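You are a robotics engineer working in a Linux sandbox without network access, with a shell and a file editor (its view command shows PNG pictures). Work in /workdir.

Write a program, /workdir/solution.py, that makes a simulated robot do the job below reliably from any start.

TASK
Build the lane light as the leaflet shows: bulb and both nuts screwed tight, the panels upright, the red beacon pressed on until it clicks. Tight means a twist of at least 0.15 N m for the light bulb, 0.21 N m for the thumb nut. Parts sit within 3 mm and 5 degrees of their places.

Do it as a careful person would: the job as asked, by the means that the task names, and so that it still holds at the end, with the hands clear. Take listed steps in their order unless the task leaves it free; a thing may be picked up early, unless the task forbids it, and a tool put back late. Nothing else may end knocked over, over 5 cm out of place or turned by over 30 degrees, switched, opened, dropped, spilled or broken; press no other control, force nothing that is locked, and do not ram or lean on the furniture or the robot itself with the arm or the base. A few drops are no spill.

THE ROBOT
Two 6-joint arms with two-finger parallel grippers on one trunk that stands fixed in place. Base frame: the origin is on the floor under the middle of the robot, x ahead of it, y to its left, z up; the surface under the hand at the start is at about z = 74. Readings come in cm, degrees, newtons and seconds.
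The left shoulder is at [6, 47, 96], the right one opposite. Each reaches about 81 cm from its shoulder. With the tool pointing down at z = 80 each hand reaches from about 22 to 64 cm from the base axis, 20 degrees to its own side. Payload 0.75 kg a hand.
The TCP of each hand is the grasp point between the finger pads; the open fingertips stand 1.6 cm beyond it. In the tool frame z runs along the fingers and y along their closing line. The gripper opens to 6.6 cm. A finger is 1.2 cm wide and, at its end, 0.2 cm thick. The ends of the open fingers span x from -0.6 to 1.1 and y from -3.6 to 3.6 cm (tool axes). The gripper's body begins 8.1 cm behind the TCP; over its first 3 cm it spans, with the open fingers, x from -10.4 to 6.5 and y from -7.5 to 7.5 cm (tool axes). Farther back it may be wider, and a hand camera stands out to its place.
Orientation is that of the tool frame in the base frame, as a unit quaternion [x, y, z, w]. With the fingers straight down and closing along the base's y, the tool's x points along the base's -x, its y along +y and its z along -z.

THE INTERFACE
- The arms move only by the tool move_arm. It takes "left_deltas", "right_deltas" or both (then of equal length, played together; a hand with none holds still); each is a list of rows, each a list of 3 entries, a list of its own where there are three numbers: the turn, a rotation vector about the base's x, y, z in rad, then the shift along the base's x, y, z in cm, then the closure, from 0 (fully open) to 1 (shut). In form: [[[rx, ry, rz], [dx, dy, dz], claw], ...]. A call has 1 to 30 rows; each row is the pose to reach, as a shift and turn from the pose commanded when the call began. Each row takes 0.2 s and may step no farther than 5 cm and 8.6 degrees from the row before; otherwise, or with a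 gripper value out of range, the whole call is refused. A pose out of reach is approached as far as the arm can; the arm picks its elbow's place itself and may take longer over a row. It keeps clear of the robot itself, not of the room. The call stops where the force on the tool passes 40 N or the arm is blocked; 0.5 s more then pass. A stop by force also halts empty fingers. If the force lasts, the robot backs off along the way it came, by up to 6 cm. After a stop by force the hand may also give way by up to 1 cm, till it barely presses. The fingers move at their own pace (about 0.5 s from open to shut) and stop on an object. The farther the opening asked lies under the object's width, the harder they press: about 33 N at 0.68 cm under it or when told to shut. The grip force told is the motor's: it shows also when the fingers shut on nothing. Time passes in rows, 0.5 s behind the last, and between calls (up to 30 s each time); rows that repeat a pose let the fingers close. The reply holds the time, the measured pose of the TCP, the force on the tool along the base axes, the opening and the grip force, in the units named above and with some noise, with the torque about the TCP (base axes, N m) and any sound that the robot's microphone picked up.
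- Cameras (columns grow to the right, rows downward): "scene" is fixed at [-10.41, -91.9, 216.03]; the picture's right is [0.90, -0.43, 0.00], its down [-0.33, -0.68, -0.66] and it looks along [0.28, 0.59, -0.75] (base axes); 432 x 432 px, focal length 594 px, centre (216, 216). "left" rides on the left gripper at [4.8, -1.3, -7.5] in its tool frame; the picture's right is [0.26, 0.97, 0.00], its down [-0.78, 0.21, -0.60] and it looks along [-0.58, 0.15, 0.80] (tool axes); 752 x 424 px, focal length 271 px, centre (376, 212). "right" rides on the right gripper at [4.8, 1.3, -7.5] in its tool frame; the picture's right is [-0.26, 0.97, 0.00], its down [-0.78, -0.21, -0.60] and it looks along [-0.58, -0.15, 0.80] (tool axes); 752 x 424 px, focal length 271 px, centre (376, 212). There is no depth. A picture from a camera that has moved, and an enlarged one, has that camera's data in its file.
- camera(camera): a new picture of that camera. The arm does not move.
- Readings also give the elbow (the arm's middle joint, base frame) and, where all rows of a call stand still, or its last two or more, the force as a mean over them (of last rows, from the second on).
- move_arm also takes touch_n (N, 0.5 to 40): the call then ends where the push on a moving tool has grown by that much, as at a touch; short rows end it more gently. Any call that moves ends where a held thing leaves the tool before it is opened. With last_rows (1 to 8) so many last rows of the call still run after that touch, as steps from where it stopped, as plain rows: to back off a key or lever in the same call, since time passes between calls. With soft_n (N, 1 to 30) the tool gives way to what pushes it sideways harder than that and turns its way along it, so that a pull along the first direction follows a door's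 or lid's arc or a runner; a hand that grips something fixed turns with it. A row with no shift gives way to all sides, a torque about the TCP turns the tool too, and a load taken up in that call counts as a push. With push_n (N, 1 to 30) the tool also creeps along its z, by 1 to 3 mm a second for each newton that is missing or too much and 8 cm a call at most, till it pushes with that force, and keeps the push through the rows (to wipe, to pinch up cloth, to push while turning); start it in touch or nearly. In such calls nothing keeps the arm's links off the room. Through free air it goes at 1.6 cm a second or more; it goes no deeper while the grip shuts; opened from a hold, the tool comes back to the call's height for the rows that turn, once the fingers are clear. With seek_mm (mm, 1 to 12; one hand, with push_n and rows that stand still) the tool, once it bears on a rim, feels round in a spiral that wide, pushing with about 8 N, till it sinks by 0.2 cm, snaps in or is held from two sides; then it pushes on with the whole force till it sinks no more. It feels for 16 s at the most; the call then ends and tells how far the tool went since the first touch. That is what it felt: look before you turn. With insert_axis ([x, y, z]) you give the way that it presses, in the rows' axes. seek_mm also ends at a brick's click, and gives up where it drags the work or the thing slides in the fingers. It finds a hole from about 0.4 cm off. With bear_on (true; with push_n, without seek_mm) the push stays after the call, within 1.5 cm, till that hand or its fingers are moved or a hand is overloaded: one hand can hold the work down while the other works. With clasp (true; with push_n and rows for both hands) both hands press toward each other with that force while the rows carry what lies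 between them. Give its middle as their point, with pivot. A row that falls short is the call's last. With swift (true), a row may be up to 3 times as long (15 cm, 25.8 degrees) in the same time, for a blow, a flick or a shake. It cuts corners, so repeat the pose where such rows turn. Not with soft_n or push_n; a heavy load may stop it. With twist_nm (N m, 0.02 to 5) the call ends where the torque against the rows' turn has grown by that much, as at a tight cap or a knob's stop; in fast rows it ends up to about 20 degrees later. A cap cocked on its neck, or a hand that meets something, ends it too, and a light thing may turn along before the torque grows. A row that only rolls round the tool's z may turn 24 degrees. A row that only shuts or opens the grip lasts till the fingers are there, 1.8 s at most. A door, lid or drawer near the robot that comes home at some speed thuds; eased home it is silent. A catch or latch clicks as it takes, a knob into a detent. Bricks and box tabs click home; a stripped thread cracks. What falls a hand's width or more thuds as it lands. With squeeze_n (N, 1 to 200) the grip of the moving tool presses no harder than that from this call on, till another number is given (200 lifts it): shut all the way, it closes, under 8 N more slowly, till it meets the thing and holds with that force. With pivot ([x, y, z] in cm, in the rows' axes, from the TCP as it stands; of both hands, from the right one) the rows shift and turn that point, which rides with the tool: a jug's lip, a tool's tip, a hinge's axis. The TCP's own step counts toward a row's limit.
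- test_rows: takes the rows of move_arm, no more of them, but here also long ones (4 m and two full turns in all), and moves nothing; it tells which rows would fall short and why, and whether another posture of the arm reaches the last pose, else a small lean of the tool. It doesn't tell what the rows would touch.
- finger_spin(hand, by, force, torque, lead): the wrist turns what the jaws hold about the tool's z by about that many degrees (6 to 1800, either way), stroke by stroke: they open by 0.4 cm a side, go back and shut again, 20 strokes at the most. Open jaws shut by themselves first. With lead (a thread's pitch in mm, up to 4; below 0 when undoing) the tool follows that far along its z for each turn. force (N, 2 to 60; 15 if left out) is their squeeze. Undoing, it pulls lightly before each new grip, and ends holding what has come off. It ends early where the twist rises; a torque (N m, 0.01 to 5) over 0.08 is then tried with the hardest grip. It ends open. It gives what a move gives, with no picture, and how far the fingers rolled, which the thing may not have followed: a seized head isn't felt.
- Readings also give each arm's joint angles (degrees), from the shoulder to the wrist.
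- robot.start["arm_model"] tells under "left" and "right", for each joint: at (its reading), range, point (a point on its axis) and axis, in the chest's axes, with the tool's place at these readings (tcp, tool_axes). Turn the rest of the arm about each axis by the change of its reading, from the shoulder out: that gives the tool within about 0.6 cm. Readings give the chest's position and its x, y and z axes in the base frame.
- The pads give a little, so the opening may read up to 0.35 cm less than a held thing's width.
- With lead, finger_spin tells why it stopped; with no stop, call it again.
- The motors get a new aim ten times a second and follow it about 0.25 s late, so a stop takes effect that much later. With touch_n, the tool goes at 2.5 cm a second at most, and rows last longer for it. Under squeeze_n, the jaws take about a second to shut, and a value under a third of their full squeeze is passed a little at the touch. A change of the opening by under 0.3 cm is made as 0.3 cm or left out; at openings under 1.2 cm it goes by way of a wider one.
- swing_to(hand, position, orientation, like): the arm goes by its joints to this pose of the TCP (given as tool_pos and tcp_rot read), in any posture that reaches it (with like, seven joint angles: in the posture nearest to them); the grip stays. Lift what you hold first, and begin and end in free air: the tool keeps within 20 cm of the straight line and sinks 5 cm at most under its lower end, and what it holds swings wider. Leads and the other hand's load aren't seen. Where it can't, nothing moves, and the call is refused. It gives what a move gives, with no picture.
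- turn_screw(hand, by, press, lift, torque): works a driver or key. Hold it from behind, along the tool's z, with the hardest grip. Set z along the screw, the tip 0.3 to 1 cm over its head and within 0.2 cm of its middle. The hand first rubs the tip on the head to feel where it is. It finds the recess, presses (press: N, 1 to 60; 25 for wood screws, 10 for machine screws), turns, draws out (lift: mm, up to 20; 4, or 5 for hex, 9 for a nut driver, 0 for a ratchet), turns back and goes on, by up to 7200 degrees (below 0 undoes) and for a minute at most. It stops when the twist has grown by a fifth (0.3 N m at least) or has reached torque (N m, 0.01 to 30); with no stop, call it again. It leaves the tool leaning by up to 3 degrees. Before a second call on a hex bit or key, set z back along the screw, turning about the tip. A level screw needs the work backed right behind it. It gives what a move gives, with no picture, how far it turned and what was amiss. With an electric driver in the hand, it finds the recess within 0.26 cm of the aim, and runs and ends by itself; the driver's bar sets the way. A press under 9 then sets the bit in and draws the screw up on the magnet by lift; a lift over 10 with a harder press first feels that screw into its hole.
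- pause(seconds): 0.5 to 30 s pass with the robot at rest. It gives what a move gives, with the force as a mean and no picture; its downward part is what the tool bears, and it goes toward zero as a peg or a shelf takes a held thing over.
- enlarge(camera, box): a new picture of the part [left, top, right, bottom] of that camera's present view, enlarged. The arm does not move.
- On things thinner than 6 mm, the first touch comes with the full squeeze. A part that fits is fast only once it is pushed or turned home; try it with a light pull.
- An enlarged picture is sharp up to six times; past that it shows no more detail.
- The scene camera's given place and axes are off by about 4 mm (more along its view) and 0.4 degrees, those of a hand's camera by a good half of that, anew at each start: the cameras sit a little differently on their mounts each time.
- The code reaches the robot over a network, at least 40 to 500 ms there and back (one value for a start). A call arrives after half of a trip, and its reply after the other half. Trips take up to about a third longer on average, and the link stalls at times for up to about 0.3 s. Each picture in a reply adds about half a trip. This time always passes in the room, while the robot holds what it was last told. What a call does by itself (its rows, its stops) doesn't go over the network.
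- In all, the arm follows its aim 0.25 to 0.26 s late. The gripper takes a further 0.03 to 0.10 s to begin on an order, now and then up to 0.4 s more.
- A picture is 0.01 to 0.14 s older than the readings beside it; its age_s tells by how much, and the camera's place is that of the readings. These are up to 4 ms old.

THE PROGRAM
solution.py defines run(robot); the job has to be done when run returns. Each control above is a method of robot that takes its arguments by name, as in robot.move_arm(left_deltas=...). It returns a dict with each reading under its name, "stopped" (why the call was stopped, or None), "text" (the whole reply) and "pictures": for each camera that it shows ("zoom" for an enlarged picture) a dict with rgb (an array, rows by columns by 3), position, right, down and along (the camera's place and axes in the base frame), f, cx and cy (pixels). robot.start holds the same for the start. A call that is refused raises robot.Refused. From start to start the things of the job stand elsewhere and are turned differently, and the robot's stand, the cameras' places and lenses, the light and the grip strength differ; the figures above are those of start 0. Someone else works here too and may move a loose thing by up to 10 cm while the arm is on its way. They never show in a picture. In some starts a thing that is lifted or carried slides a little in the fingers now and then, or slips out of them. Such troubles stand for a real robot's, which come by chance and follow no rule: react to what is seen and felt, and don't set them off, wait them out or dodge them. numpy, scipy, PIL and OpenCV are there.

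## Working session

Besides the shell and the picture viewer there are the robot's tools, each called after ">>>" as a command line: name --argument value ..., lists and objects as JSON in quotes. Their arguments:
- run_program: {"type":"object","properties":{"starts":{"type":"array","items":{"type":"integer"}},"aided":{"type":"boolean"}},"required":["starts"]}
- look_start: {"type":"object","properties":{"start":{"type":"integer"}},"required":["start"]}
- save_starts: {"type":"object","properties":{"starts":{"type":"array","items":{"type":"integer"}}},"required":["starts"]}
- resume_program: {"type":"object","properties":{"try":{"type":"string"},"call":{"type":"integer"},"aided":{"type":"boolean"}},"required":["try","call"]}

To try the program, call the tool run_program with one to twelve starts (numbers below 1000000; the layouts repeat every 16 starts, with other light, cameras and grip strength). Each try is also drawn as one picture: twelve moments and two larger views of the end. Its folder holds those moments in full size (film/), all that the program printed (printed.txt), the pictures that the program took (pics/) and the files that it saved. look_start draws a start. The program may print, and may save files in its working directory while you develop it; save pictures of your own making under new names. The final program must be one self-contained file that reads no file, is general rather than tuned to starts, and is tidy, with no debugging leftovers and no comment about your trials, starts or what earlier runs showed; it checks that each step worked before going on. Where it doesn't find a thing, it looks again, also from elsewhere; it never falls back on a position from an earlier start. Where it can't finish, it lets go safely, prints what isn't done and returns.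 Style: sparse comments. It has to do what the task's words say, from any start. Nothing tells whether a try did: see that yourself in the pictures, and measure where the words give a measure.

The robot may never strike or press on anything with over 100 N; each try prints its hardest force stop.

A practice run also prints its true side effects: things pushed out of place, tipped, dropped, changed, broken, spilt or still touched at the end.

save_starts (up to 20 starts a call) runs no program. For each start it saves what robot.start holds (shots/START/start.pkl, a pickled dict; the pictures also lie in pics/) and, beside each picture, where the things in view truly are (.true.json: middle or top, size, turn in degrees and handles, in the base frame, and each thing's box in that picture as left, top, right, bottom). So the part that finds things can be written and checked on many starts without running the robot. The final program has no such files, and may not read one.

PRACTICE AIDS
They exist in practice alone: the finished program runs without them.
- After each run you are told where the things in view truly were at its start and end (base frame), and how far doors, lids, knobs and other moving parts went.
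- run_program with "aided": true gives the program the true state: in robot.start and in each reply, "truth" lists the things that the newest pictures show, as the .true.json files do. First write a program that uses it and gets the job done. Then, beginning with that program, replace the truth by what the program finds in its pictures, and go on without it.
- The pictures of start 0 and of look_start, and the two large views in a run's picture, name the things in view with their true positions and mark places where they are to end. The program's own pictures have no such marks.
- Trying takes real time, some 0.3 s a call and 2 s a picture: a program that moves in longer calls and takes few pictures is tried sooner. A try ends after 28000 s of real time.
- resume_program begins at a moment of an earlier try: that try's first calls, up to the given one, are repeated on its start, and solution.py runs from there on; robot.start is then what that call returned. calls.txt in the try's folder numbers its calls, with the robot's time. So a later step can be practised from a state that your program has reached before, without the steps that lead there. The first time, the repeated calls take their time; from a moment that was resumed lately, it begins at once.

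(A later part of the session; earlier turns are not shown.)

>>> run_program --starts '[0,3,4,7,11,13]' --aided true

```text
start 0: the program ran to its end; ended at 932 s after 687 calls; force stops 4, the hardest at 42 N; side effects: none; picture: runs/033_start0/film.png
truly, at the start (base frame, cm): side panel middle [34.2, 38.7, 79.9], turned -53.0 degrees; number panel middle [41.4, 44.1, 79.9], turned -53.0 degrees; side panel middle [37.8, 41.4, 79.9], turned -53.0 degrees; number panel middle [45.0, 46.8, 79.9], turned -53.0 degrees; lamp roof middle [56.2, -8.2, 75.2], turned 134.0 degrees; light bulb middle [58.8, 18.1, 75.9], turned -13.0 degrees; thumb nut middle [39.4, -7.3, 74.7], turned 132.0 degrees; thumb nut middle [32.7, 27.3, 74.7], turned 72.0 degrees; red beacon middle [47.1, -25.9, 76.4], turned 114.0 degrees; bulb holder middle [33.0, 0.0, 75.0], turned -90.0 degrees; panel rack middle [39.8, 42.9, 75.0], turned -53.0 degrees
truly, at the end (base frame, cm): side panel middle [46.0, 10.7, 82.4], turned -180.0 degrees; number panel middle [51.3, 19.1, 82.4], turned -90.0 degrees; side panel middle [46.0, 27.2, 82.4], turned 0.0 degrees; number panel middle [40.7, 19.0, 82.4], turned -90.0 degrees; lamp roof middle [56.2, -8.2, 75.2], turned 134.0 degrees; light bulb middle [58.8, 18.1, 75.9], turned -13.0 degrees; thumb nut middle [39.4, -7.3, 74.7], turned 132.0 degrees; thumb nut middle [31.9, 20.2, 74.7], turned 72.0 degrees; red beacon middle [47.1, -25.9, 76.4], turned 114.0 degrees; panel rack middle [39.8, 42.9, 75.0], turned -53.0 degrees
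[43] setback: the side panel slipped out of the fingers
[73] setback: the side panel slipped out of the fingers
[178] setback: the side panel was not gripped
[335] setback: the side panel did not go in
[455] setback: the side panel has turned in the fingers
[539] setback: the number panel slipped out of the fingers
[617] setback: the number panel slipped out of the fingers

start 3: the program ran to its end; ended at 626 s after 409 calls; force stops 0; side effects: none; picture: runs/033_start3/film.png
truly, at the start (base frame, cm): side panel middle [46.9, 25.7, 79.9], turned -113.0 degrees; number panel middle [55.2, 22.2, 79.9], turned -113.0 degrees; side panel middle [51.1, 23.9, 79.9], turned -113.0 degrees; number panel middle [59.4, 20.4, 79.9], turned -113.0 degrees; lamp roof middle [65.7, -32.9, 75.2], turned 90.0 degrees; light bulb middle [31.5, 1.1, 75.9], turned -161.0 degrees; thumb nut middle [35.0, -12.4, 74.7], turned 23.0 degrees; thumb nut middle [51.7, -39.4, 74.7], turned 82.0 degrees; red beacon middle [35.7, -34.9, 76.4], turned 12.0 degrees; bulb holder middle [33.0, -25.0, 75.0], turned -90.0 degrees; panel rack middle [53.4, 23.0, 75.0], turned -113.0 degrees
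truly, at the end (base frame, cm): side panel middle [46.1, -14.3, 82.4], turned -180.0 degrees; number panel middle [51.3, -6.0, 82.4], turned 90.0 degrees; side panel middle [46.0, 2.4, 82.4], turned 0.0 degrees; number panel middle [40.7, -6.1, 82.4], turned 90.0 degrees; lamp roof middle [65.7, -32.9, 75.2], turned 90.0 degrees; light bulb middle [31.5, 1.1, 75.9], turned -161.0 degrees; thumb nut middle [35.0, -12.4, 74.7], turned 23.0 degrees; thumb nut middle [51.7, -39.4, 74.7], turned 82.0 degrees; red beacon middle [35.7, -34.9, 76.4], turned 12.0 degrees; bulb holder middle [33.0, -25.0, 75.0], turned -90.0 degrees; panel rack middle [53.3, 23.0, 75.0], turned -113.0 degrees
[49] setback: the side panel slipped out of the fingers
[154] setback: the side panel slipped out of the fingers
[240] setback: the number panel slipped out of the fingers
[325] setback: the number panel slipped out of the fingers

start 4: the program ran to its end; ended at 593 s after 440 calls; force stops 11, the hardest at 44 N; side effects: light side1 is still touched; picture: runs/033_start4/film.png
truly, at the start (base frame, cm): side panel middle [37.2, 34.1, 79.9], turned -90.0 degrees; number panel middle [46.2, 34.1, 79.9], turned -90.0 degrees; side panel middle [41.7, 34.1, 79.9], turned -90.0 degrees; number panel middle [50.7, 34.0, 79.9], turned -90.0 degrees; lamp roof middle [51.6, -18.8, 75.2], turned -130.0 degrees; light bulb middle [30.1, 8.1, 75.9], turned -173.0 degrees; thumb nut middle [28.6, -2.0, 74.7], turned -127.0 degrees; thumb nut middle [42.8, -38.4, 74.7], turned -152.0 degrees; red beacon middle [30.6, -25.4, 76.4], turned -10.0 degrees; bulb holder middle [33.0, -10.0, 75.0], turned -90.0 degrees; panel rack middle [44.2, 34.1, 75.0], turned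 -90.0 degrees
truly, at the end (base frame, cm): side panel middle [37.0, 34.1, 79.9], turned -90.0 degrees; number panel middle [46.2, 34.1, 79.9], turned -90.0 degrees; side panel middle [44.1, -39.6, 104.9], turned 86.0 degrees; number panel middle [50.7, 34.0, 79.9], turned -90.0 degrees; lamp roof middle [51.6, -18.8, 75.2], turned -130.0 degrees; light bulb middle [30.1, 8.1, 75.9], turned -173.0 degrees; thumb nut middle [28.6, -2.0, 74.7], turned -127.0 degrees; red beacon middle [30.6, -25.4, 76.4], turned -10.0 degrees; panel rack middle [44.2, 34.1, 75.0], turned -90.0 degrees
[48] setback: the side panel slipped out of the fingers
[218] setback: the side panel did not go in
[353] setback: the side panel did not go in
[413] setback: the side panel has turned in the fingers
[438] setback: the side panel sits badly in the fingers
[438] setback: the side panel sits badly in the fingers
[438] setback: the side panel sits badly in the fingers
[438] GAVE UP

start 7: the program ran to its end; ended at 344 s after 194 calls; force stops 0; side effects: none; picture: runs/033_start7/film.png
truly, at the start (base frame, cm): side panel middle [36.1, 50.4, 79.9], turned -113.0 degrees; number panel middle [44.4, 46.9, 79.9], turned -113.0 degrees; side panel middle [40.3, 48.7, 79.9], turned -113.0 degrees; number panel middle [48.6, 45.2, 79.9], turned -113.0 degrees; lamp roof middle [51.2, -0.7, 75.2], turned 16.0 degrees; light bulb middle [52.3, 24.3, 75.9], turned -123.0 degrees; thumb nut middle [29.7, 28.8, 74.7], turned 26.0 degrees; thumb nut middle [38.9, -25.5, 74.7], turned 83.0 degrees; red beacon middle [50.0, -14.6, 76.4], turned -86.0 degrees; panel rack middle [42.6, 47.7, 75.0], turned -113.0 degrees; five dollar bundle middle [42.5, -71.1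, 77.8], turned 0.0 degrees; twenty dollar bundle middle [42.5, -74.9, 77.8], turned 0.0 degrees; one dollar bundle middle [42.5, -78.7, 77.8], turned 0.0 degrees; ten dollar bundle middle [42.5, -82.5, 77.8], turned 0.0 degrees
truly, at the end (base frame, cm): side panel middle [33.9, 60.0, 75.3], turned -119.0 degrees; number panel middle [44.3, 46.9, 79.9], turned -113.0 degrees; side panel middle [41.0, 32.3, 82.4], turned -180.0 degrees; number panel middle [48.5, 45.2, 79.9], turned -113.0 degrees; lamp roof middle [51.2, -0.7, 75.2], turned 16.0 degrees; light bulb middle [52.3, 24.3, 75.9], turned -123.0 degrees; thumb nut middle [29.7, 28.8, 74.7], turned 26.0 degrees; thumb nut middle [38.9, -25.5, 74.7], turned 83.0 degrees; red beacon middle [50.0, -14.6, 76.4], turned -86.0 degrees; panel rack middle [42.5, 47.7, 75.0], turned -113.0 degrees
[43] setback: the side panel slipped out of the fingers
[74] setback: the side panel slipped out of the fingers
[185] setback: no hand can get at the side panel
[187] setback: no hand can get at the side panel
[188] setback: no hand can get at the side panel
[189] setback: no hand can get at the side panel
[190] setback: no hand can get at the side panel
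[191] setback: no hand can get at the side panel
[192] setback: no hand can get at the side panel
[192] GAVE UP

start 11: the program ran to its end; ended at 516 s after 383 calls; force stops 0; side effects: none; picture: runs/033_start11/film.png
truly, at the start (base frame, cm): side panel middle [42.7, 23.8, 79.9], turned -69.0 degrees; number panel middle [51.1, 27.0, 79.9], turned -69.0 degrees; side panel middle [46.9, 25.4, 79.9], turned -69.0 degrees; number panel middle [55.3, 28.6, 79.9], turned -69.0 degrees; lamp roof middle [59.5, -38.0, 75.2], turned -32.0 degrees; light bulb middle [35.7, -3.1, 75.9], turned 156.0 degrees; thumb nut middle [54.7, -17.2, 74.7], turned -29.0 degrees; thumb nut middle [32.0, -24.2, 74.7], turned 84.0 degrees; red beacon middle [39.7, -28.0, 76.4], turned 179.0 degrees; bulb holder middle [38.0, -20.0, 75.0], turned -90.0 degrees; panel rack middle [49.2, 26.3, 75.0], turned -69.0 degrees
truly, at the end (base frame, cm): side panel middle [51.1, 7.2, 82.4], turned 0.0 degrees; number panel middle [56.3, -1.0, 82.4], turned -90.0 degrees; side panel middle [50.9, -9.3, 82.4], turned 0.0 degrees; number panel middle [45.7, -1.0, 82.4], turned -90.0 degrees; lamp roof middle [59.5, -38.0, 75.2], turned -32.0 degrees; light bulb middle [35.7, -3.1, 75.9], turned 156.0 degrees; thumb nut middle [54.7, -17.2, 74.7], turned -29.0 degrees; thumb nut middle [32.0, -24.2, 74.7], turned 84.0 degrees; red beacon middle [39.7, -28.0, 76.4], turned 179.0 degrees; panel rack middle [49.1, 26.3, 75.0], turned -69.0 degrees; bulb holder middle [38.0, -20.0, 75.0], turned -90.0 degrees
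[44] setback: the side panel slipped out of the fingers
[144] setback: the side panel slipped out of the fingers
[226] setback: the number panel slipped out of the fingers
[307] setback: the number panel slipped out of the fingers

start 13: the program ran to its end; ended at 753 s after 378 calls; force stops 3, the hardest at 45 N; side effects: none; picture: runs/033_start13/film.png
truly, at the start (base frame, cm): side panel middle [40.8, 25.1, 79.9], turned -73.0 degrees; number panel middle [49.4, 27.7, 79.9], turned -73.0 degrees; side panel middle [45.1, 26.4, 79.9], turned -73.0 degrees; number panel middle [53.7, 29.0, 79.9], turned -73.0 degrees; lamp roof middle [48.9, -20.3, 75.2], turned -78.0 degrees; light bulb middle [30.5, 9.1, 75.9], turned 146.0 degrees; thumb nut middle [23.9, -26.0, 74.7], turned 112.0 degrees; thumb nut middle [25.0, -33.3, 74.7], turned 106.0 degrees; red beacon middle [33.8, -30.7, 76.4], turned -69.0 degrees; bulb holder middle [28.0, -15.0, 75.0], turned -90.0 degrees; panel rack middle [47.5, 27.1, 75.0], turned -73.0 degrees
truly, at the end (base frame, cm): side panel middle [41.0, -4.4, 82.4], turned 0.0 degrees; number panel middle [49.4, 27.7, 79.9], turned -73.0 degrees; side panel middle [24.2, 18.2, 74.2], turned -81.0 degrees; number panel middle [53.7, 29.0, 79.9], turned -73.0 degrees; lamp roof middle [48.9, -20.3, 75.2], turned -78.0 degrees; light bulb middle [32.2, 8.8, 75.9], turned 19.0 degrees; thumb nut middle [23.9, -26.0, 74.7], turned 112.0 degrees; thumb nut middle [25.0, -33.3, 74.7], turned 106.0 degrees; red beacon middle [33.8, -30.7, 76.4], turned -69.0 degrees; panel rack middle [47.5, 27.1, 75.0], turned -73.0 degrees; bulb holder middle [28.0, -15.0, 75.0], turned -90.0 degrees
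[47] setback: the side panel slipped out of the fingers
[127] setback: the side panel slipped out of the fingers
[158] setback: the side panel slipped out of the fingers
[371] setback: the side panel did not get to its place
[373] setback: no hand can get at the side panel
[375] setback: no hand can get at the side panel
[376] setback: no hand can get at the side panel
[377] setback: no hand can get at the side panel
[377] GAVE UP
```

```bash
cd /workdir && ls && wc -l src/*.py
```

```text
__pycache__
old
pics
runs
shots
solution.py
src
start0
tools
   112 src/a_geom.py
   145 src/b_shape.py
   157 src/c_parts.py
   218 src/d_vision.py
    76 src/e_kin.py
   105 src/f_belief.py
   173 src/g_arm.py
   177 src/h_sight.py
   303 src/i_plan.py
    91 src/j_scout.py
   286 src/k_hand.py
   252 src/l_rescue.py
   200 src/m_job.py
  2295 total
```

```bash
cd /workdir && cat src/l_rescue.py src/m_job.py
```

```text
from k_hand import *


# ---------------------------------------------------------------- fallen parts

SHOVE = 3.3


class View:
    """Where a picture shows a panel's colour that the known things do not account for."""

    def __init__(self, picture, camera, kind, others, table_edge):
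        self.picture, self.camera, self.kind = picture, camera, kind
        size = picture.size // 4
        rays = picture.ray(4 * np.stack(np.meshgrid(*map(np.arange, size)), -1).reshape(-1, 2) + 2)
        depth, paint, owner = cast(others, rays)
        ahead, _, rise = camera[:3, :3] @ rays.T
        expected = (paint == kind.tint) | (camera[0, 3] + ahead * (TABLE - camera[2, 3]) / np.minimum(rise, -0.01) < table_edge)
        for n, (shape, T) in enumerate(others):
            if shape is NUMBER.shape is kind.shape:
                ink = apply(T, kind.face[kind.inked] * self.mirror(T))
                expected[owner == n] = norm((rays * depth[:, None])[owner == n, None] - ink, axis=2).min(1) < 1.2
            elif shape in (LEAFLET.shape, LAMP.shape) and kind.tint == BLUE:
                expected[owner == n] = True
        full = lambda a: cv2.resize(a.reshape(size[::-1]).astype(np.float32), picture.size.tolist(), interpolation=cv2.INTER_NEAREST)
        self.depth, self.expected = full(depth), cv2.dilate(full(expected), np.ones((5, 5)))
        self.tone = np.clip((hues(picture.rgb)[..., HUES[kind.tint]] - 0.04) / 0.2, 0, 1)
        self.new = (self.tone > 0.6) & (self.expected == 0)
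        self.gap = cv2.distanceTransform(np.uint8(~self.new), cv2.DIST_L2, 3)

    @staticmethod
    def mirror(T):
        """Takes the print over to the face that the camera sees."""
        return np.where([True, True, False], np.sign((T[..., :3, 1] * T[..., :3, 3]).sum(-1))[..., None, None], 1)

    def score(self, poses, slack):
        """How much better the picture is explained with the panel at each pose, give or take `slack` cm."""
        kind, T = self.kind, inv(self.camera) @ poses
        P = (kind.face * self.mirror(T)) @ T[:, :3, :3].transpose(0, 2, 1) + T[:, None, :3, 3]
        uv, far = self.picture.pixel(P), norm(P, axis=2)
        at = tuple(np.clip(uv, 0, self.picture.size - 1).astype(int).transpose(2, 0, 1)[::-1])
        seen, tone = self.picture.within(uv) & (far < self.depth[at] + 0.3), self.tone[at]
        near = np.maximum(tone, 1 - self.gap[at] * far / (self.picture.f * slack))
        gain = np.where(kind.inked != (kind.tint == kind.paint), np.where(self.expected[at], 0.6 * tone - 0.5, 2 * near - 1),
                        np.where(kind.inked, 0.3 - 0.5 * tone, -3 * tone) / (1 + 3 * slack))
        return (gain * seen).mean(1) * np.clip(np.abs((unit(P.mean(1)) * T[:, :3, 1]).sum(1)) - 0.1, 0, 0.6)


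def hunt(views, last):
    """The pose of a panel that explains these views best."""
    rng, shape, n = np.random.default_rng(len(views)), views[0].kind.shape, 1500
    poses = [[last @ pose(shape.middle)]]
    for view in (view for view in views if view.new.any()):
        rays = view.picture.ray(rng.choice(np.argwhere(view.new)[:, ::-1], n)) @ view.camera[:3, :3].T
        T, angles = np.tile(pose(), (n, 1, 1)), rng.normal(0, [0.2, 1, 0.2], (n, 3)) * rng.choice([1, 9], (n, 1))
        T[:, :3, 3] = view.camera[:3, 3] + rays * ((TABLE + rng.uniform(0, 9, n) - view.camera[2, 3]) / rays[:, 2])[:, None]
        T[:, :3, :3] = last[:3, :3] @ Rotation.from_euler("ZXY", angles).as_matrix()
        poses.append(T)

    def score(middles, slack):
        poses = middles.reshape(-1, 4, 4) @ pose(-shape.middle)
        lowest = (poses[:, 2, :3] @ shape.corners.T + poses[:, 2, 3:]).min(1) - TABLE
        likely = 0.015 * poses[:, 2, 2] - 0.1 * np.maximum(-0.2 - lowest, 0) - 0.05 * np.clip(lowest - PLATE, 0, 3)
        return (sum(view.score(poses, slack) for view in views) + likely).reshape(middles.shape[:-2])

    poses = np.vstack(poses)
    poses = poses[np.argsort(-score(poses, 2.5))]
    for slack in np.geomspace(2.5, 0.1, 40):
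        brood = np.repeat(poses[:int(10 + 40 * slack), None], 12, axis=1)
        steps = rng.normal(0, 0.35 * slack + 0.04, (len(brood), 12, 6)) * np.linspace(0, 1, 12)[:, None]
        turns = Rotation.from_rotvec(0.3 * steps[..., 3:].reshape(-1, 3)).as_matrix().reshape(-1, 12, 3, 3)
        brood[..., :3, 3] += steps[..., :3]
        brood[..., :3, :3] = turns @ brood[..., :3, :3]
        brood[:, -1] = brood[:, 0] @ pose(R=rot_y(90 * rng.integers(1, 4)))
        scores = score(brood, slack)
        poses = brood[np.arange(len(brood)), scores.argmax(1)][np.argsort(-scores.max(1))]
    return poses[0] @ pose(-shape.middle)


@functools.lru_cache(None)
def any_grasps(kind):
    """Tool poses in the part's frame from all sides: with open fingers, with the part gripped straight, and what each costs."""
    if kind not in PANELS:
        options = list(itertools.product(range(-180, 180, 5), range(0, 360, 15), (0, 0.35)))
        holds = np.array([grasp(kind, tilt, turn) @ pose(-UP * short) for tilt, turn, short in options])
        return holds, holds, np.array([3 * (abs(tilt) > kind.steepest + 4) + 2 * short for tilt, _, short in options])
    options, half = [], kind.shape.halves[0, [0, 2]]
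    for edge, offset, tilt, turn, roll in itertools.product(range(4), np.linspace(-1, 1, 9), range(-60, 61, 15), (0, 180), range(-48, 49, 12)):
        at = pose(kind.shape.middle, rot_y(90 * edge)) @ pose((offset * (half[edge % 2] - 1.1), 0, half[1 - edge % 2] - 1.3))
        hold = pose(-UP * kind.grip) @ grasp(kind, tilt, turn) @ pose(-UP * abs(roll) / 80)
        options.append((at @ pose(R=rot_x(roll)) @ hold, at @ hold, 3 * (edge > 0) + (roll / 28) ** 2 + (tilt / 60) ** 2 + offset ** 2 / 2))
    return tuple(np.array(column) for column in zip(*options))


class Rescuer(Handler):
    def visit(self, thing, point, normal, cameras):
        """Takes a hand to where it sees a thing's face at this point from a new side. Returns its camera."""
        options, around = [], [(t.kind.shape, shifted(t.pose, -point)) for t in self.things if t.known and t is not thing]
        for arm, bearing, rise, far in itertools.product(self.arms, range(0, 360, 20), (40, 52, 64, 76, 88), (28, 35)):
            ray = rot_z(bearing) @ rot_y(-rise)[:, 0]
            novelty = min(norm(ray - unit(camera[:3, 3] - point)) for camera in cameras)
            merit = 2 * min(novelty, 0.6) + 0.6 * abs(ray @ normal) + 0.7 * ray[2] + far / 100
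            merit -= 2 * (cast(around, unit(ray + 0.15 * np.r_[np.eye(3), -np.eye(3)]))[2] >= 0).mean()
            options.append((merit, arm, facing(arm, point + far * ray, point, 19)))
        for _, arm, tool in sorted(options, key=lambda option: -option[0]):
            q, room = arm.chain.solve(tool)
            if room > 8 and tool[0, 3] > 16 and clearance(solids(arm.bodies(q, JAWS)), self.obstacles(arm, (), False)) > 3.5:
                self.engage(arm)
                self.travel(arm, tool)
                arm.grip(JAWS)
                return arm.eye
        raise Trouble("no hand can look there")

    def inspect(self, thing):
        """Looks at a part from near by, to see which way it lies."""
        T = thing.pose
        point = apply(T, thing.kind.anchor)
        if not self.scan(self.visit(thing, point, np.array([1, 0, 0]), [self.scene.pose]), [thing], point):
            thing.lay(T)

    def trace(self, thing):
        """Finds a panel that may lie or lean in any way, looking from one side after another."""
        kind, T, views, seen = thing.kind, thing.pose, [None], False
        neighbours = [t for t in self.panels if t.known and not t.fitted]
        for panel in neighbours:
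            panel.loosen(spread(0.05, [3, 0.3, 0.5]))
        point = last = np.r_[apply(T, kind.shape.middle)[:2], TABLE + 4]

        def view(eye, *box):
            picture = self.shoot(eye, *box) or self.shoot(eye)
            self.measure(eye, picture, self.lamp)
            return View(picture, eye.pose, kind, self.blockers(eye, thing), self.lamp.pose[0, 3] - APRON)

        for turn in range(7):
            views[0] = view(self.scene, point[None], 28 + 30 * (turn % 2))
            eye = self.visit(thing, point, T[:3, 1], [view.camera for view in views])
            views.append(view(eye))
            T = hunt(views, T)
            again = seen and norm(self.outline(thing) - apply(T, kind.shape.corners), axis=1).max() < 3
            about_middle = lever(-T[:3, :3] @ kind.shape.middle)
            if again:
                thing.loosen(about_middle @ spread(0.05, 0.5) @ about_middle.T)
            else:
                thing.put(None, T, about_middle @ spread(0.4, 5) @ about_middle.T)
            thing.known = True
            fits = [self.look(e, [thing, *neighbours], self.outline(thing), 6)[0] for e in (eye, self.scene)]
            seen = fits[0].good and sum(found.count - 0.7 * found.shown for found in fits) > 5
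            if seen and again:
                return
            thing.known, T, point = False, thing.pose, apply(T, kind.shape.middle) if seen or turn % 2 else last
        raise Trouble(f"did not find the {kind.name}")

    def salvage(self, thing, seat, T):
        """The best way to get hold of a part at T from whichever side it offers."""
        best, (holds, gripped, prices) = Carry(None), any_grasps(thing.kind)
        tools = T @ holds
        tips = np.array([(x, y * (0.5 * opening(thing.kind) + 0.3), TIP[2], 1) for x in (-0.15, 0.9) for y in (-1, 1)])
        body = (tools[:, 2, :3] @ HAND.middles.T - np.abs(tools[:, 2, :3]) @ HAND.halves.T).min(1) + tools[:, 2, 3]
        above = np.nonzero(((tools[:, 2] @ tips.T).min(1) > TABLE + 0.2) & (body > TABLE + 0.5))[0]
        for arm in self.arms if len(above) else ():
            site = Site(self, arm, thing, seat, holds=gripped[above])
            room = np.min([arm.chain.solve(way)[1] for way in (tools[above], tools[above] @ pose(-4 * UP), pose(5 * UP) @ tools[above])], axis=0)
            costs = prices[above] + np.where(room > 2, 4 / np.maximum(room, 1), np.inf) + np.minimum(site.bounds, 4)
            costs += sum(3 * (norm(tools[above] - failed, axis=(1, 2)) < 1.5) for failed in arm.failures)
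            for cost, g in sorted(zip(costs, above)):
                if cost + 0.6 >= best.cost:
                    break
                way = unit(UP + (inv(holds[g]) @ gripped[g])[:3, 2])
                for back in 0, 2, 4:
                    if cost < best.cost:
                        cost += site.crowding(tools[g] @ pose(-back * way), 0.45) / (1 + back)
                if cost < best.cost:
                    best = Carry(arm, cost, holds[g], way=way)
        return best

    def shove(self, thing, seat):
        """Pushes a panel that offers no grip by an edge, with shut fingers, to where it may offer one."""
        shape, T, best = thing.kind.shape, thing.pose, (np.inf,)
        half = shape.halves[0, [0, 2]]
        for arm, edge in itertools.product(self.arms, range(4)):
            obstacles, rim = self.obstacles(arm, [thing], False), T @ pose(shape.middle, rot_y(90 * edge)) @ pose(UP * half[1 - edge % 2])
            ends = [shifted(T, -way * rim[:3, 2]) for way in np.linspace(0, SHOVE, 7)]
            gaps, middle = [clearance(solids([(shape, end)]), obstacles, 0) for end in ends], apply(ends[-1], shape.middle)
            if abs(rim[2, 2]) > 0.5 or min(gaps) < gaps[0] - 0.3 or middle[0] < self.bench[0][0] + 2:
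                continue
            promise, out = None, unit(rim[:3, 2] * [1, 1, 0])
            for offset, roll, tilt, turn, past in itertools.product((0, -0.4, 0.4), (-90, 90, -70, 70, -50, 50), (0, -25, 25, -50, 50), range(0, 360, 90), (0.7, 0.15)):
                tool = rim @ pose((offset * half[edge % 2], 0, 0), rot_x(roll) @ rot_y(tilt) @ DOWN @ rot_z(turn)) @ pose(UP * past - TIP)
                tools = [shifted(tool, way * out) for way in (2, 0, 0.3 - SHOVE)]
                if min(arm.chain.solve(np.array([*tools, tools[0] @ pose(-4 * UP)]))[1]) > 4:
                    promise = promise or min(self.salvage(thing, seat, ends[-1]).cost, 20) + norm(middle - self.rack.pose[:3, 3]) / 2
                    cost = promise + 2 * abs(offset) + abs(tilt) / 60 - past - abs(roll) / 90 + 3 * sum(norm(tool - t) < 2 for t in arm.failures)
                    for step in tools:
                        cost += crowding(arm, step, 0, obstacles, 0.35) / 3 if cost < best[0] else 0
                    best = min(best, (cost, arm, tools), key=lambda option: option[0])
        if np.isinf(best[0]):
            raise Trouble(f"no hand can get at the {thing.kind.name}")
        _, arm, (start, touch, end) = best
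        self.engage(arm)
        arm.claw = 1.0
        arm.failures.append(touch)
        self.travel(arm, start @ pose(-4 * UP))
        self.confirm(arm, thing)
        start, end = (thing.pose @ inv(T) @ tool for tool in (start, end))
        arm.straight(start, touching=True)
        arm.settle(start, TIP, within(0.3, 0.12, 3, 3), 4)
        thing.known = False
        for tool in end, start, start @ pose(-4 * UP):
            arm.straight(tool, step=0.6, touching=True)
        self.trace(thing)

    def plan(self, thing, seat, reserved=None):
        if thing.fallen:
            return [self.salvage(thing, seat, thing.pose), Carry(None, DETOUR)], []
        return super().plan(thing, seat, reserved)

    def examine(self, arm):
        """Shows a panel that was picked up somehow to the other cameras, to see how it sits in the fingers and which way up."""
        thing, eye, middle = arm.held, self.other(arm).eye, arm.held.kind.shape.middle
        self.engage(arm)
        self.travel(arm, pose((32, 14 * arm.side, 109), DOWN))
        thing.loosen(thing.give(4))
        picture = self.shoot(eye, self.outline(thing), 4)
        if self.measure(eye, picture, thing).good:
            turns = np.array([pose(), turned(pose(), [0, np.pi, 0], middle)])
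            scores = View(picture, eye.pose, thing.kind, [], -np.inf).score(thing.pose @ turns, 0.1)
            thing.put(arm, thing.T @ turns[scores.argmax()], spread(0.1, 0.8))
        self.look(self.scene, [thing], self.outline(thing), 4)

    def pass_over(self, thing, chain):
        """Brings a held part to the other hand, which takes it."""
        self.travel(chain[0].arm, chain[0].meeting @ chain[0].grasp)
        for arm in self.arms:
            arm.forget(np.zeros(6), 4 * PLAY)
        self.pick(thing, chain[1])

    def regrip(self, giver, seat):
        """Passes a badly held part to the other hand, which can then fit it, lay it down or pass it back. Returns whether it did."""
        thing, taker = giver.held, self.other(giver)
        kind, held = thing.kind, inv(thing.T)
        theirs, ours = ([turn @ hold for _, hold in site.usable()[:40] for turn in site.turns]
                        for site in (Site(self, arm, thing, seat) for arm in (taker, giver)))
        holds, gripped, prices = any_grasps(kind)
        others = (holds[g] for g in np.argsort(prices) if (holds[g] == gripped[g]).all() and apart(kind, held, holds[g])
                  and (kind not in PANELS or any(apart(kind, holds[g], later) for later in ours)))
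        for hold in itertools.chain((hold for hold in theirs if apart(kind, held, hold)), itertools.islice(others, 100)):
            meeting = self.meeting(giver, held, hold)
            if meeting is not None:
                self.engage(giver)
                self.pass_over(thing, [Carry(giver, 0, held, meeting=meeting), Carry(taker, 0, hold, way=UP)])
                return True
        return False
from l_rescue import *


# ---------------------------------------------------------------- the job

class Job(Rescuer):
    def __init__(self, robot):
        super().__init__(robot)
        lamp, snug = self.lamp, lambda lean, yaw: within(0.08, 0.3, lean, yaw)
        self.aims = {}
        self.seats = {
            BULB: [Seat(lamp, pose(UP * (0.4 + GLOBE)), SOCKET_TOP - 0.4, 0.9, [-UP * GLOBE], within(0.1, 0.3, 1, 9))],
            SIDE: [slot(SIDE, lamp, flat(0, y, 0, 0), POST_TOP) for y in (-8.33, 8.33)],
            NUMBER: [slot(NUMBER, lamp, flat(x, 0, 90, 0), POST_TOP) for x in (5.33, -5.33)],
            ROOF: [Seat(lamp, pose(UP * POST_TOP), STUD_TOP - POST_TOP, 0, [(*xy, 0) for xy in STUDS], snug(0.7, 0.45))],
            NUT: [Seat(lamp, pose((*xy, ROOF_TOP)), STUD_TOP - ROOF_TOP, 0.6, tolerance=snug(1.5, 9)) for xy in STUDS],
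            BEACON: [Seat(self.roof, pose(UP * (ROOF_TOP - POST_TOP)), KNOB_TOP - ROOF_TOP, 0.2, tolerance=snug(1.2, 9))]}

    def berths(self, thing):
        """The free seats in which a part can stand."""
        seats = self.seats.get(thing.kind, []) + [self.cup] * (thing is self.bulb)
        twins = [t for t in self.things if t.known and t.kind is thing.kind and t is not thing]
        return [seat for seat in seats if not any(map(seat.holds, twins))]

    def refresh(self):
        """Finds again the loose things that are no longer seen in their places."""
        picture = self.shoot(self.scene)
        for thing in self.holder, self.roof, self.beacon, *self.nuts:
            if thing.known and not thing.parent:
                last = thing.pose
                if coated(picture, thing.kind, relative(self.scene, thing)[0], self.blockers(self.scene, thing)) < 0.15:
                    if not self.find(self.scene, picture, thing, last[:3, 3]):
                        thing.lay(last)

    def relocate(self, thing):
        """Finds a lost part: in a seat under where it last was, or wherever it has got to."""
        last = thing.pose
        for arm in self.arms:
            self.park(arm)
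        for seat in self.berths(thing):
            if norm((seat.at() - last)[:2, 3]) < 3:
                arm = min(self.arms, key=lambda arm: norm(arm.chain.shoulder - last[:3, 3]))
                thing.put(seat.target, raised(seat.home, seat.rest), spread([0.2, 0.2, 0.3 * seat.mouth], 2))
                if sum(self.look(eye, [*self.marks(seat), thing], self.outline(thing), 4)[-1].share > 0.75
                       for eye in (arm.eye, self.other(arm).eye, self.scene)) > 1:
                    thing.known = True
                    return
        thing.put(None, last, on_table(3, 30))
        if thing.kind in PANELS:
            return self.trace(thing)
        self.search([thing], last[:3, 3])
        if thing is not self.roof:
            self.inspect(thing)

    def deposit(self, arm, seat):
        thing = arm.held
        if seat.target:
            self.insert(arm, seat)
            self.leave(arm, seat)
            self.check(arm, thing, seat, seat.rest)
        else:
            self.lay_down(arm, seat)

    def put_aside(self, arm):
        """Frees a hand, if it can: a panel goes back into the rack, anything else onto the table."""
        thing = arm.held
        if thing.kind in PANELS:
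            others = solids([(t.kind.shape, t.pose) for t in self.panels if t is not thing])
            seats = [slot(thing.kind, self.rack, T, 1.5) for T in SLOTS]
            seats = [seat for seat in seats if clearance(solids([(thing.kind.shape, seat.at())]), others) > 1.5]
        else:
            seats = (seat for seat, _ in self.free_spots(thing, [arm.chain.shoulder, self.lamp.pose[:3, 3]]))
        seat = next((seat for seat in seats if self.approach(arm, seat)), None)
        if seat:
            self.deposit(arm, seat)
        return bool(seat)

    def choose(self, kind):
        """The next part of a kind and its seat: the seat that is hardest to serve, with the part that serves it best."""
        parts = [thing for thing in self.things if thing.kind is kind and not thing.fitted]
        seats = [seat for seat in self.seats[kind] if not any(t.fitted and t.kind is kind and seat.holds(t) for t in self.things)]
        for thing in parts:
            if thing.carried:
                return thing, self.aims.get(thing, seats[0])
        for thing in parts:
            if not thing.known:
                self.relocate(thing)
            for seat in seats:
                if seat.holds(thing):
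                    return thing, seat
        self.refresh()
        if kind in PANELS:
            seats = [min((seat.early(2.5), seat), key=lambda s: min(price(self.plan(parts[0], s)[0]) + 2 * s.rest, DETOUR)) for seat in seats]
        if len(parts) == 1:
            return parts[0], seats[0]
        prices = np.array([[price(self.plan(thing, seat)[0]) for seat in seats] for thing in parts])
        order = min(([0, 1], [1, 0]), key=lambda order: np.minimum(prices[order, [0, 1]], 99).sum())
        hardest = np.nan_to_num(prices[order, [0, 1]], posinf=0).argmax()
        return parts[order[hardest]], seats[hardest]

    def fetch(self, thing, seat):
        """Passes a part on, over the table or from hand to hand, till a hand holds it that can fit it. Returns that arm."""
        for _ in range(9):
            if thing.carried:
                arm = thing.parent
                if self.approach(arm, seat):
                    return arm
                if not (thing.kind not in PANELS and self.put_aside(arm) or self.regrip(arm, seat) or self.put_aside(arm)):
                    raise Trouble(f"the {thing.kind.name} sits badly in the fingers")
                continue
            part, (chain, blockers) = thing, self.plan(thing, seat)
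            if blockers:
                part, reserved = blockers[0], [(thing.kind.shape, chain[0].seat.at())]
                chain = min((self.plan(part, s, reserved)[0] for s in self.seats[part.kind]), key=price)
            elif np.isinf(price(chain)) and thing is not self.bulb:
                chain = [self.salvage(thing, seat, thing.pose)]
            if np.isinf(price(chain)) and part.kind in PANELS:
                self.shove(part, seat)
                continue
            if np.isinf(price(chain)):
                raise Trouble(f"no hand can take the {part.kind.name} to its place")
            carry = chain[0]
            self.pick(part, carry)
            if carry.meeting is not None:
                self.pass_over(part, chain)
            elif carry.way is not None and part.kind in PANELS:
                self.examine(carry.arm)
            elif carry.seat not in (seat, None) and self.approach(carry.arm, carry.seat):
                self.deposit(carry.arm, carry.seat)
            elif part is not thing:
                self.put_aside(carry.arm)
        raise Trouble(f"the {thing.kind.name} did not get to its place")

    def fit_next(self, kind, thread):
        for arm in self.arms:
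            if arm.held and arm.held.kind is not kind:
                self.put_aside(arm)
        thing, seat = self.choose(kind)
        self.aims[thing] = seat
        rest = seat.rest if thread else 0
        if kind is BEACON or not (thing.threaded or seat.bears(thing, rest)):
            arm = self.fetch(thing, seat)
            arm.heard = ""
            self.insert(arm, seat)
            if kind is BEACON:
                self.press(arm)
            self.leave(arm, seat)
            self.check(arm, thing, seat, rest)
            if kind is BEACON and "snap" not in arm.heard:
                raise Trouble("the beacon did not click")
        if thread:
            self.screw(thing, seat, thread)
        thing.put(seat.target, seat.home, spread([0.08, 0.08, 0.02], [0.1, 0.1, 0.4]))
        thing.fitted = True

    def recover(self):
        """Takes the working hands up and clear."""
        for arm in self.arms:
            if arm not in self.parked and arm.pose[2, 3] < TABLE + 30:
                if arm.claw == 1 and not arm.held:
                    arm.grip(min(JAWS, arm.gap + 2))
                if arm.held:
                    self.lift_out(arm)
                else:
                    self.withdraw(arm)

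    def persist(self, tries, action, *arguments):
        """Whether an action worked in so many tries."""
        for attempt in range(tries):
            try:
                if attempt:
                    self.recover()
                action(*arguments)
                return True
            except (Trouble, self.robot.Refused) as trouble:
                print("setback:", trouble)
        return False

    def finish(self):
        self.recover()
        for arm in self.arms:
            if arm.held:
                self.put_aside(arm)
        for arm in self.arms:
            self.park(arm)

    def build(self):
        """Works through the leaflet. Returns the names of the parts that are not fitted."""
        bulb, nut = Thread(0.36, 18, 0.15), Thread(0.1, 200, 0.21)
        steps = [(BULB, bulb), *((kind, None) for kind in (*PANELS, ROOF)), (NUT, nut), (NUT, nut), (BEACON, None)]
        if self.persist(3, self.survey):
            while steps and self.persist(7, self.fit_next, *steps[0]):
                steps.pop(0)
        self.persist(3, self.finish)
        return [kind.name for kind, _ in steps]


def run(robot):
    missing = Job(robot).build()
    print("Not done: " + ", ".join(missing) if missing else "The lane light is built.")
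```

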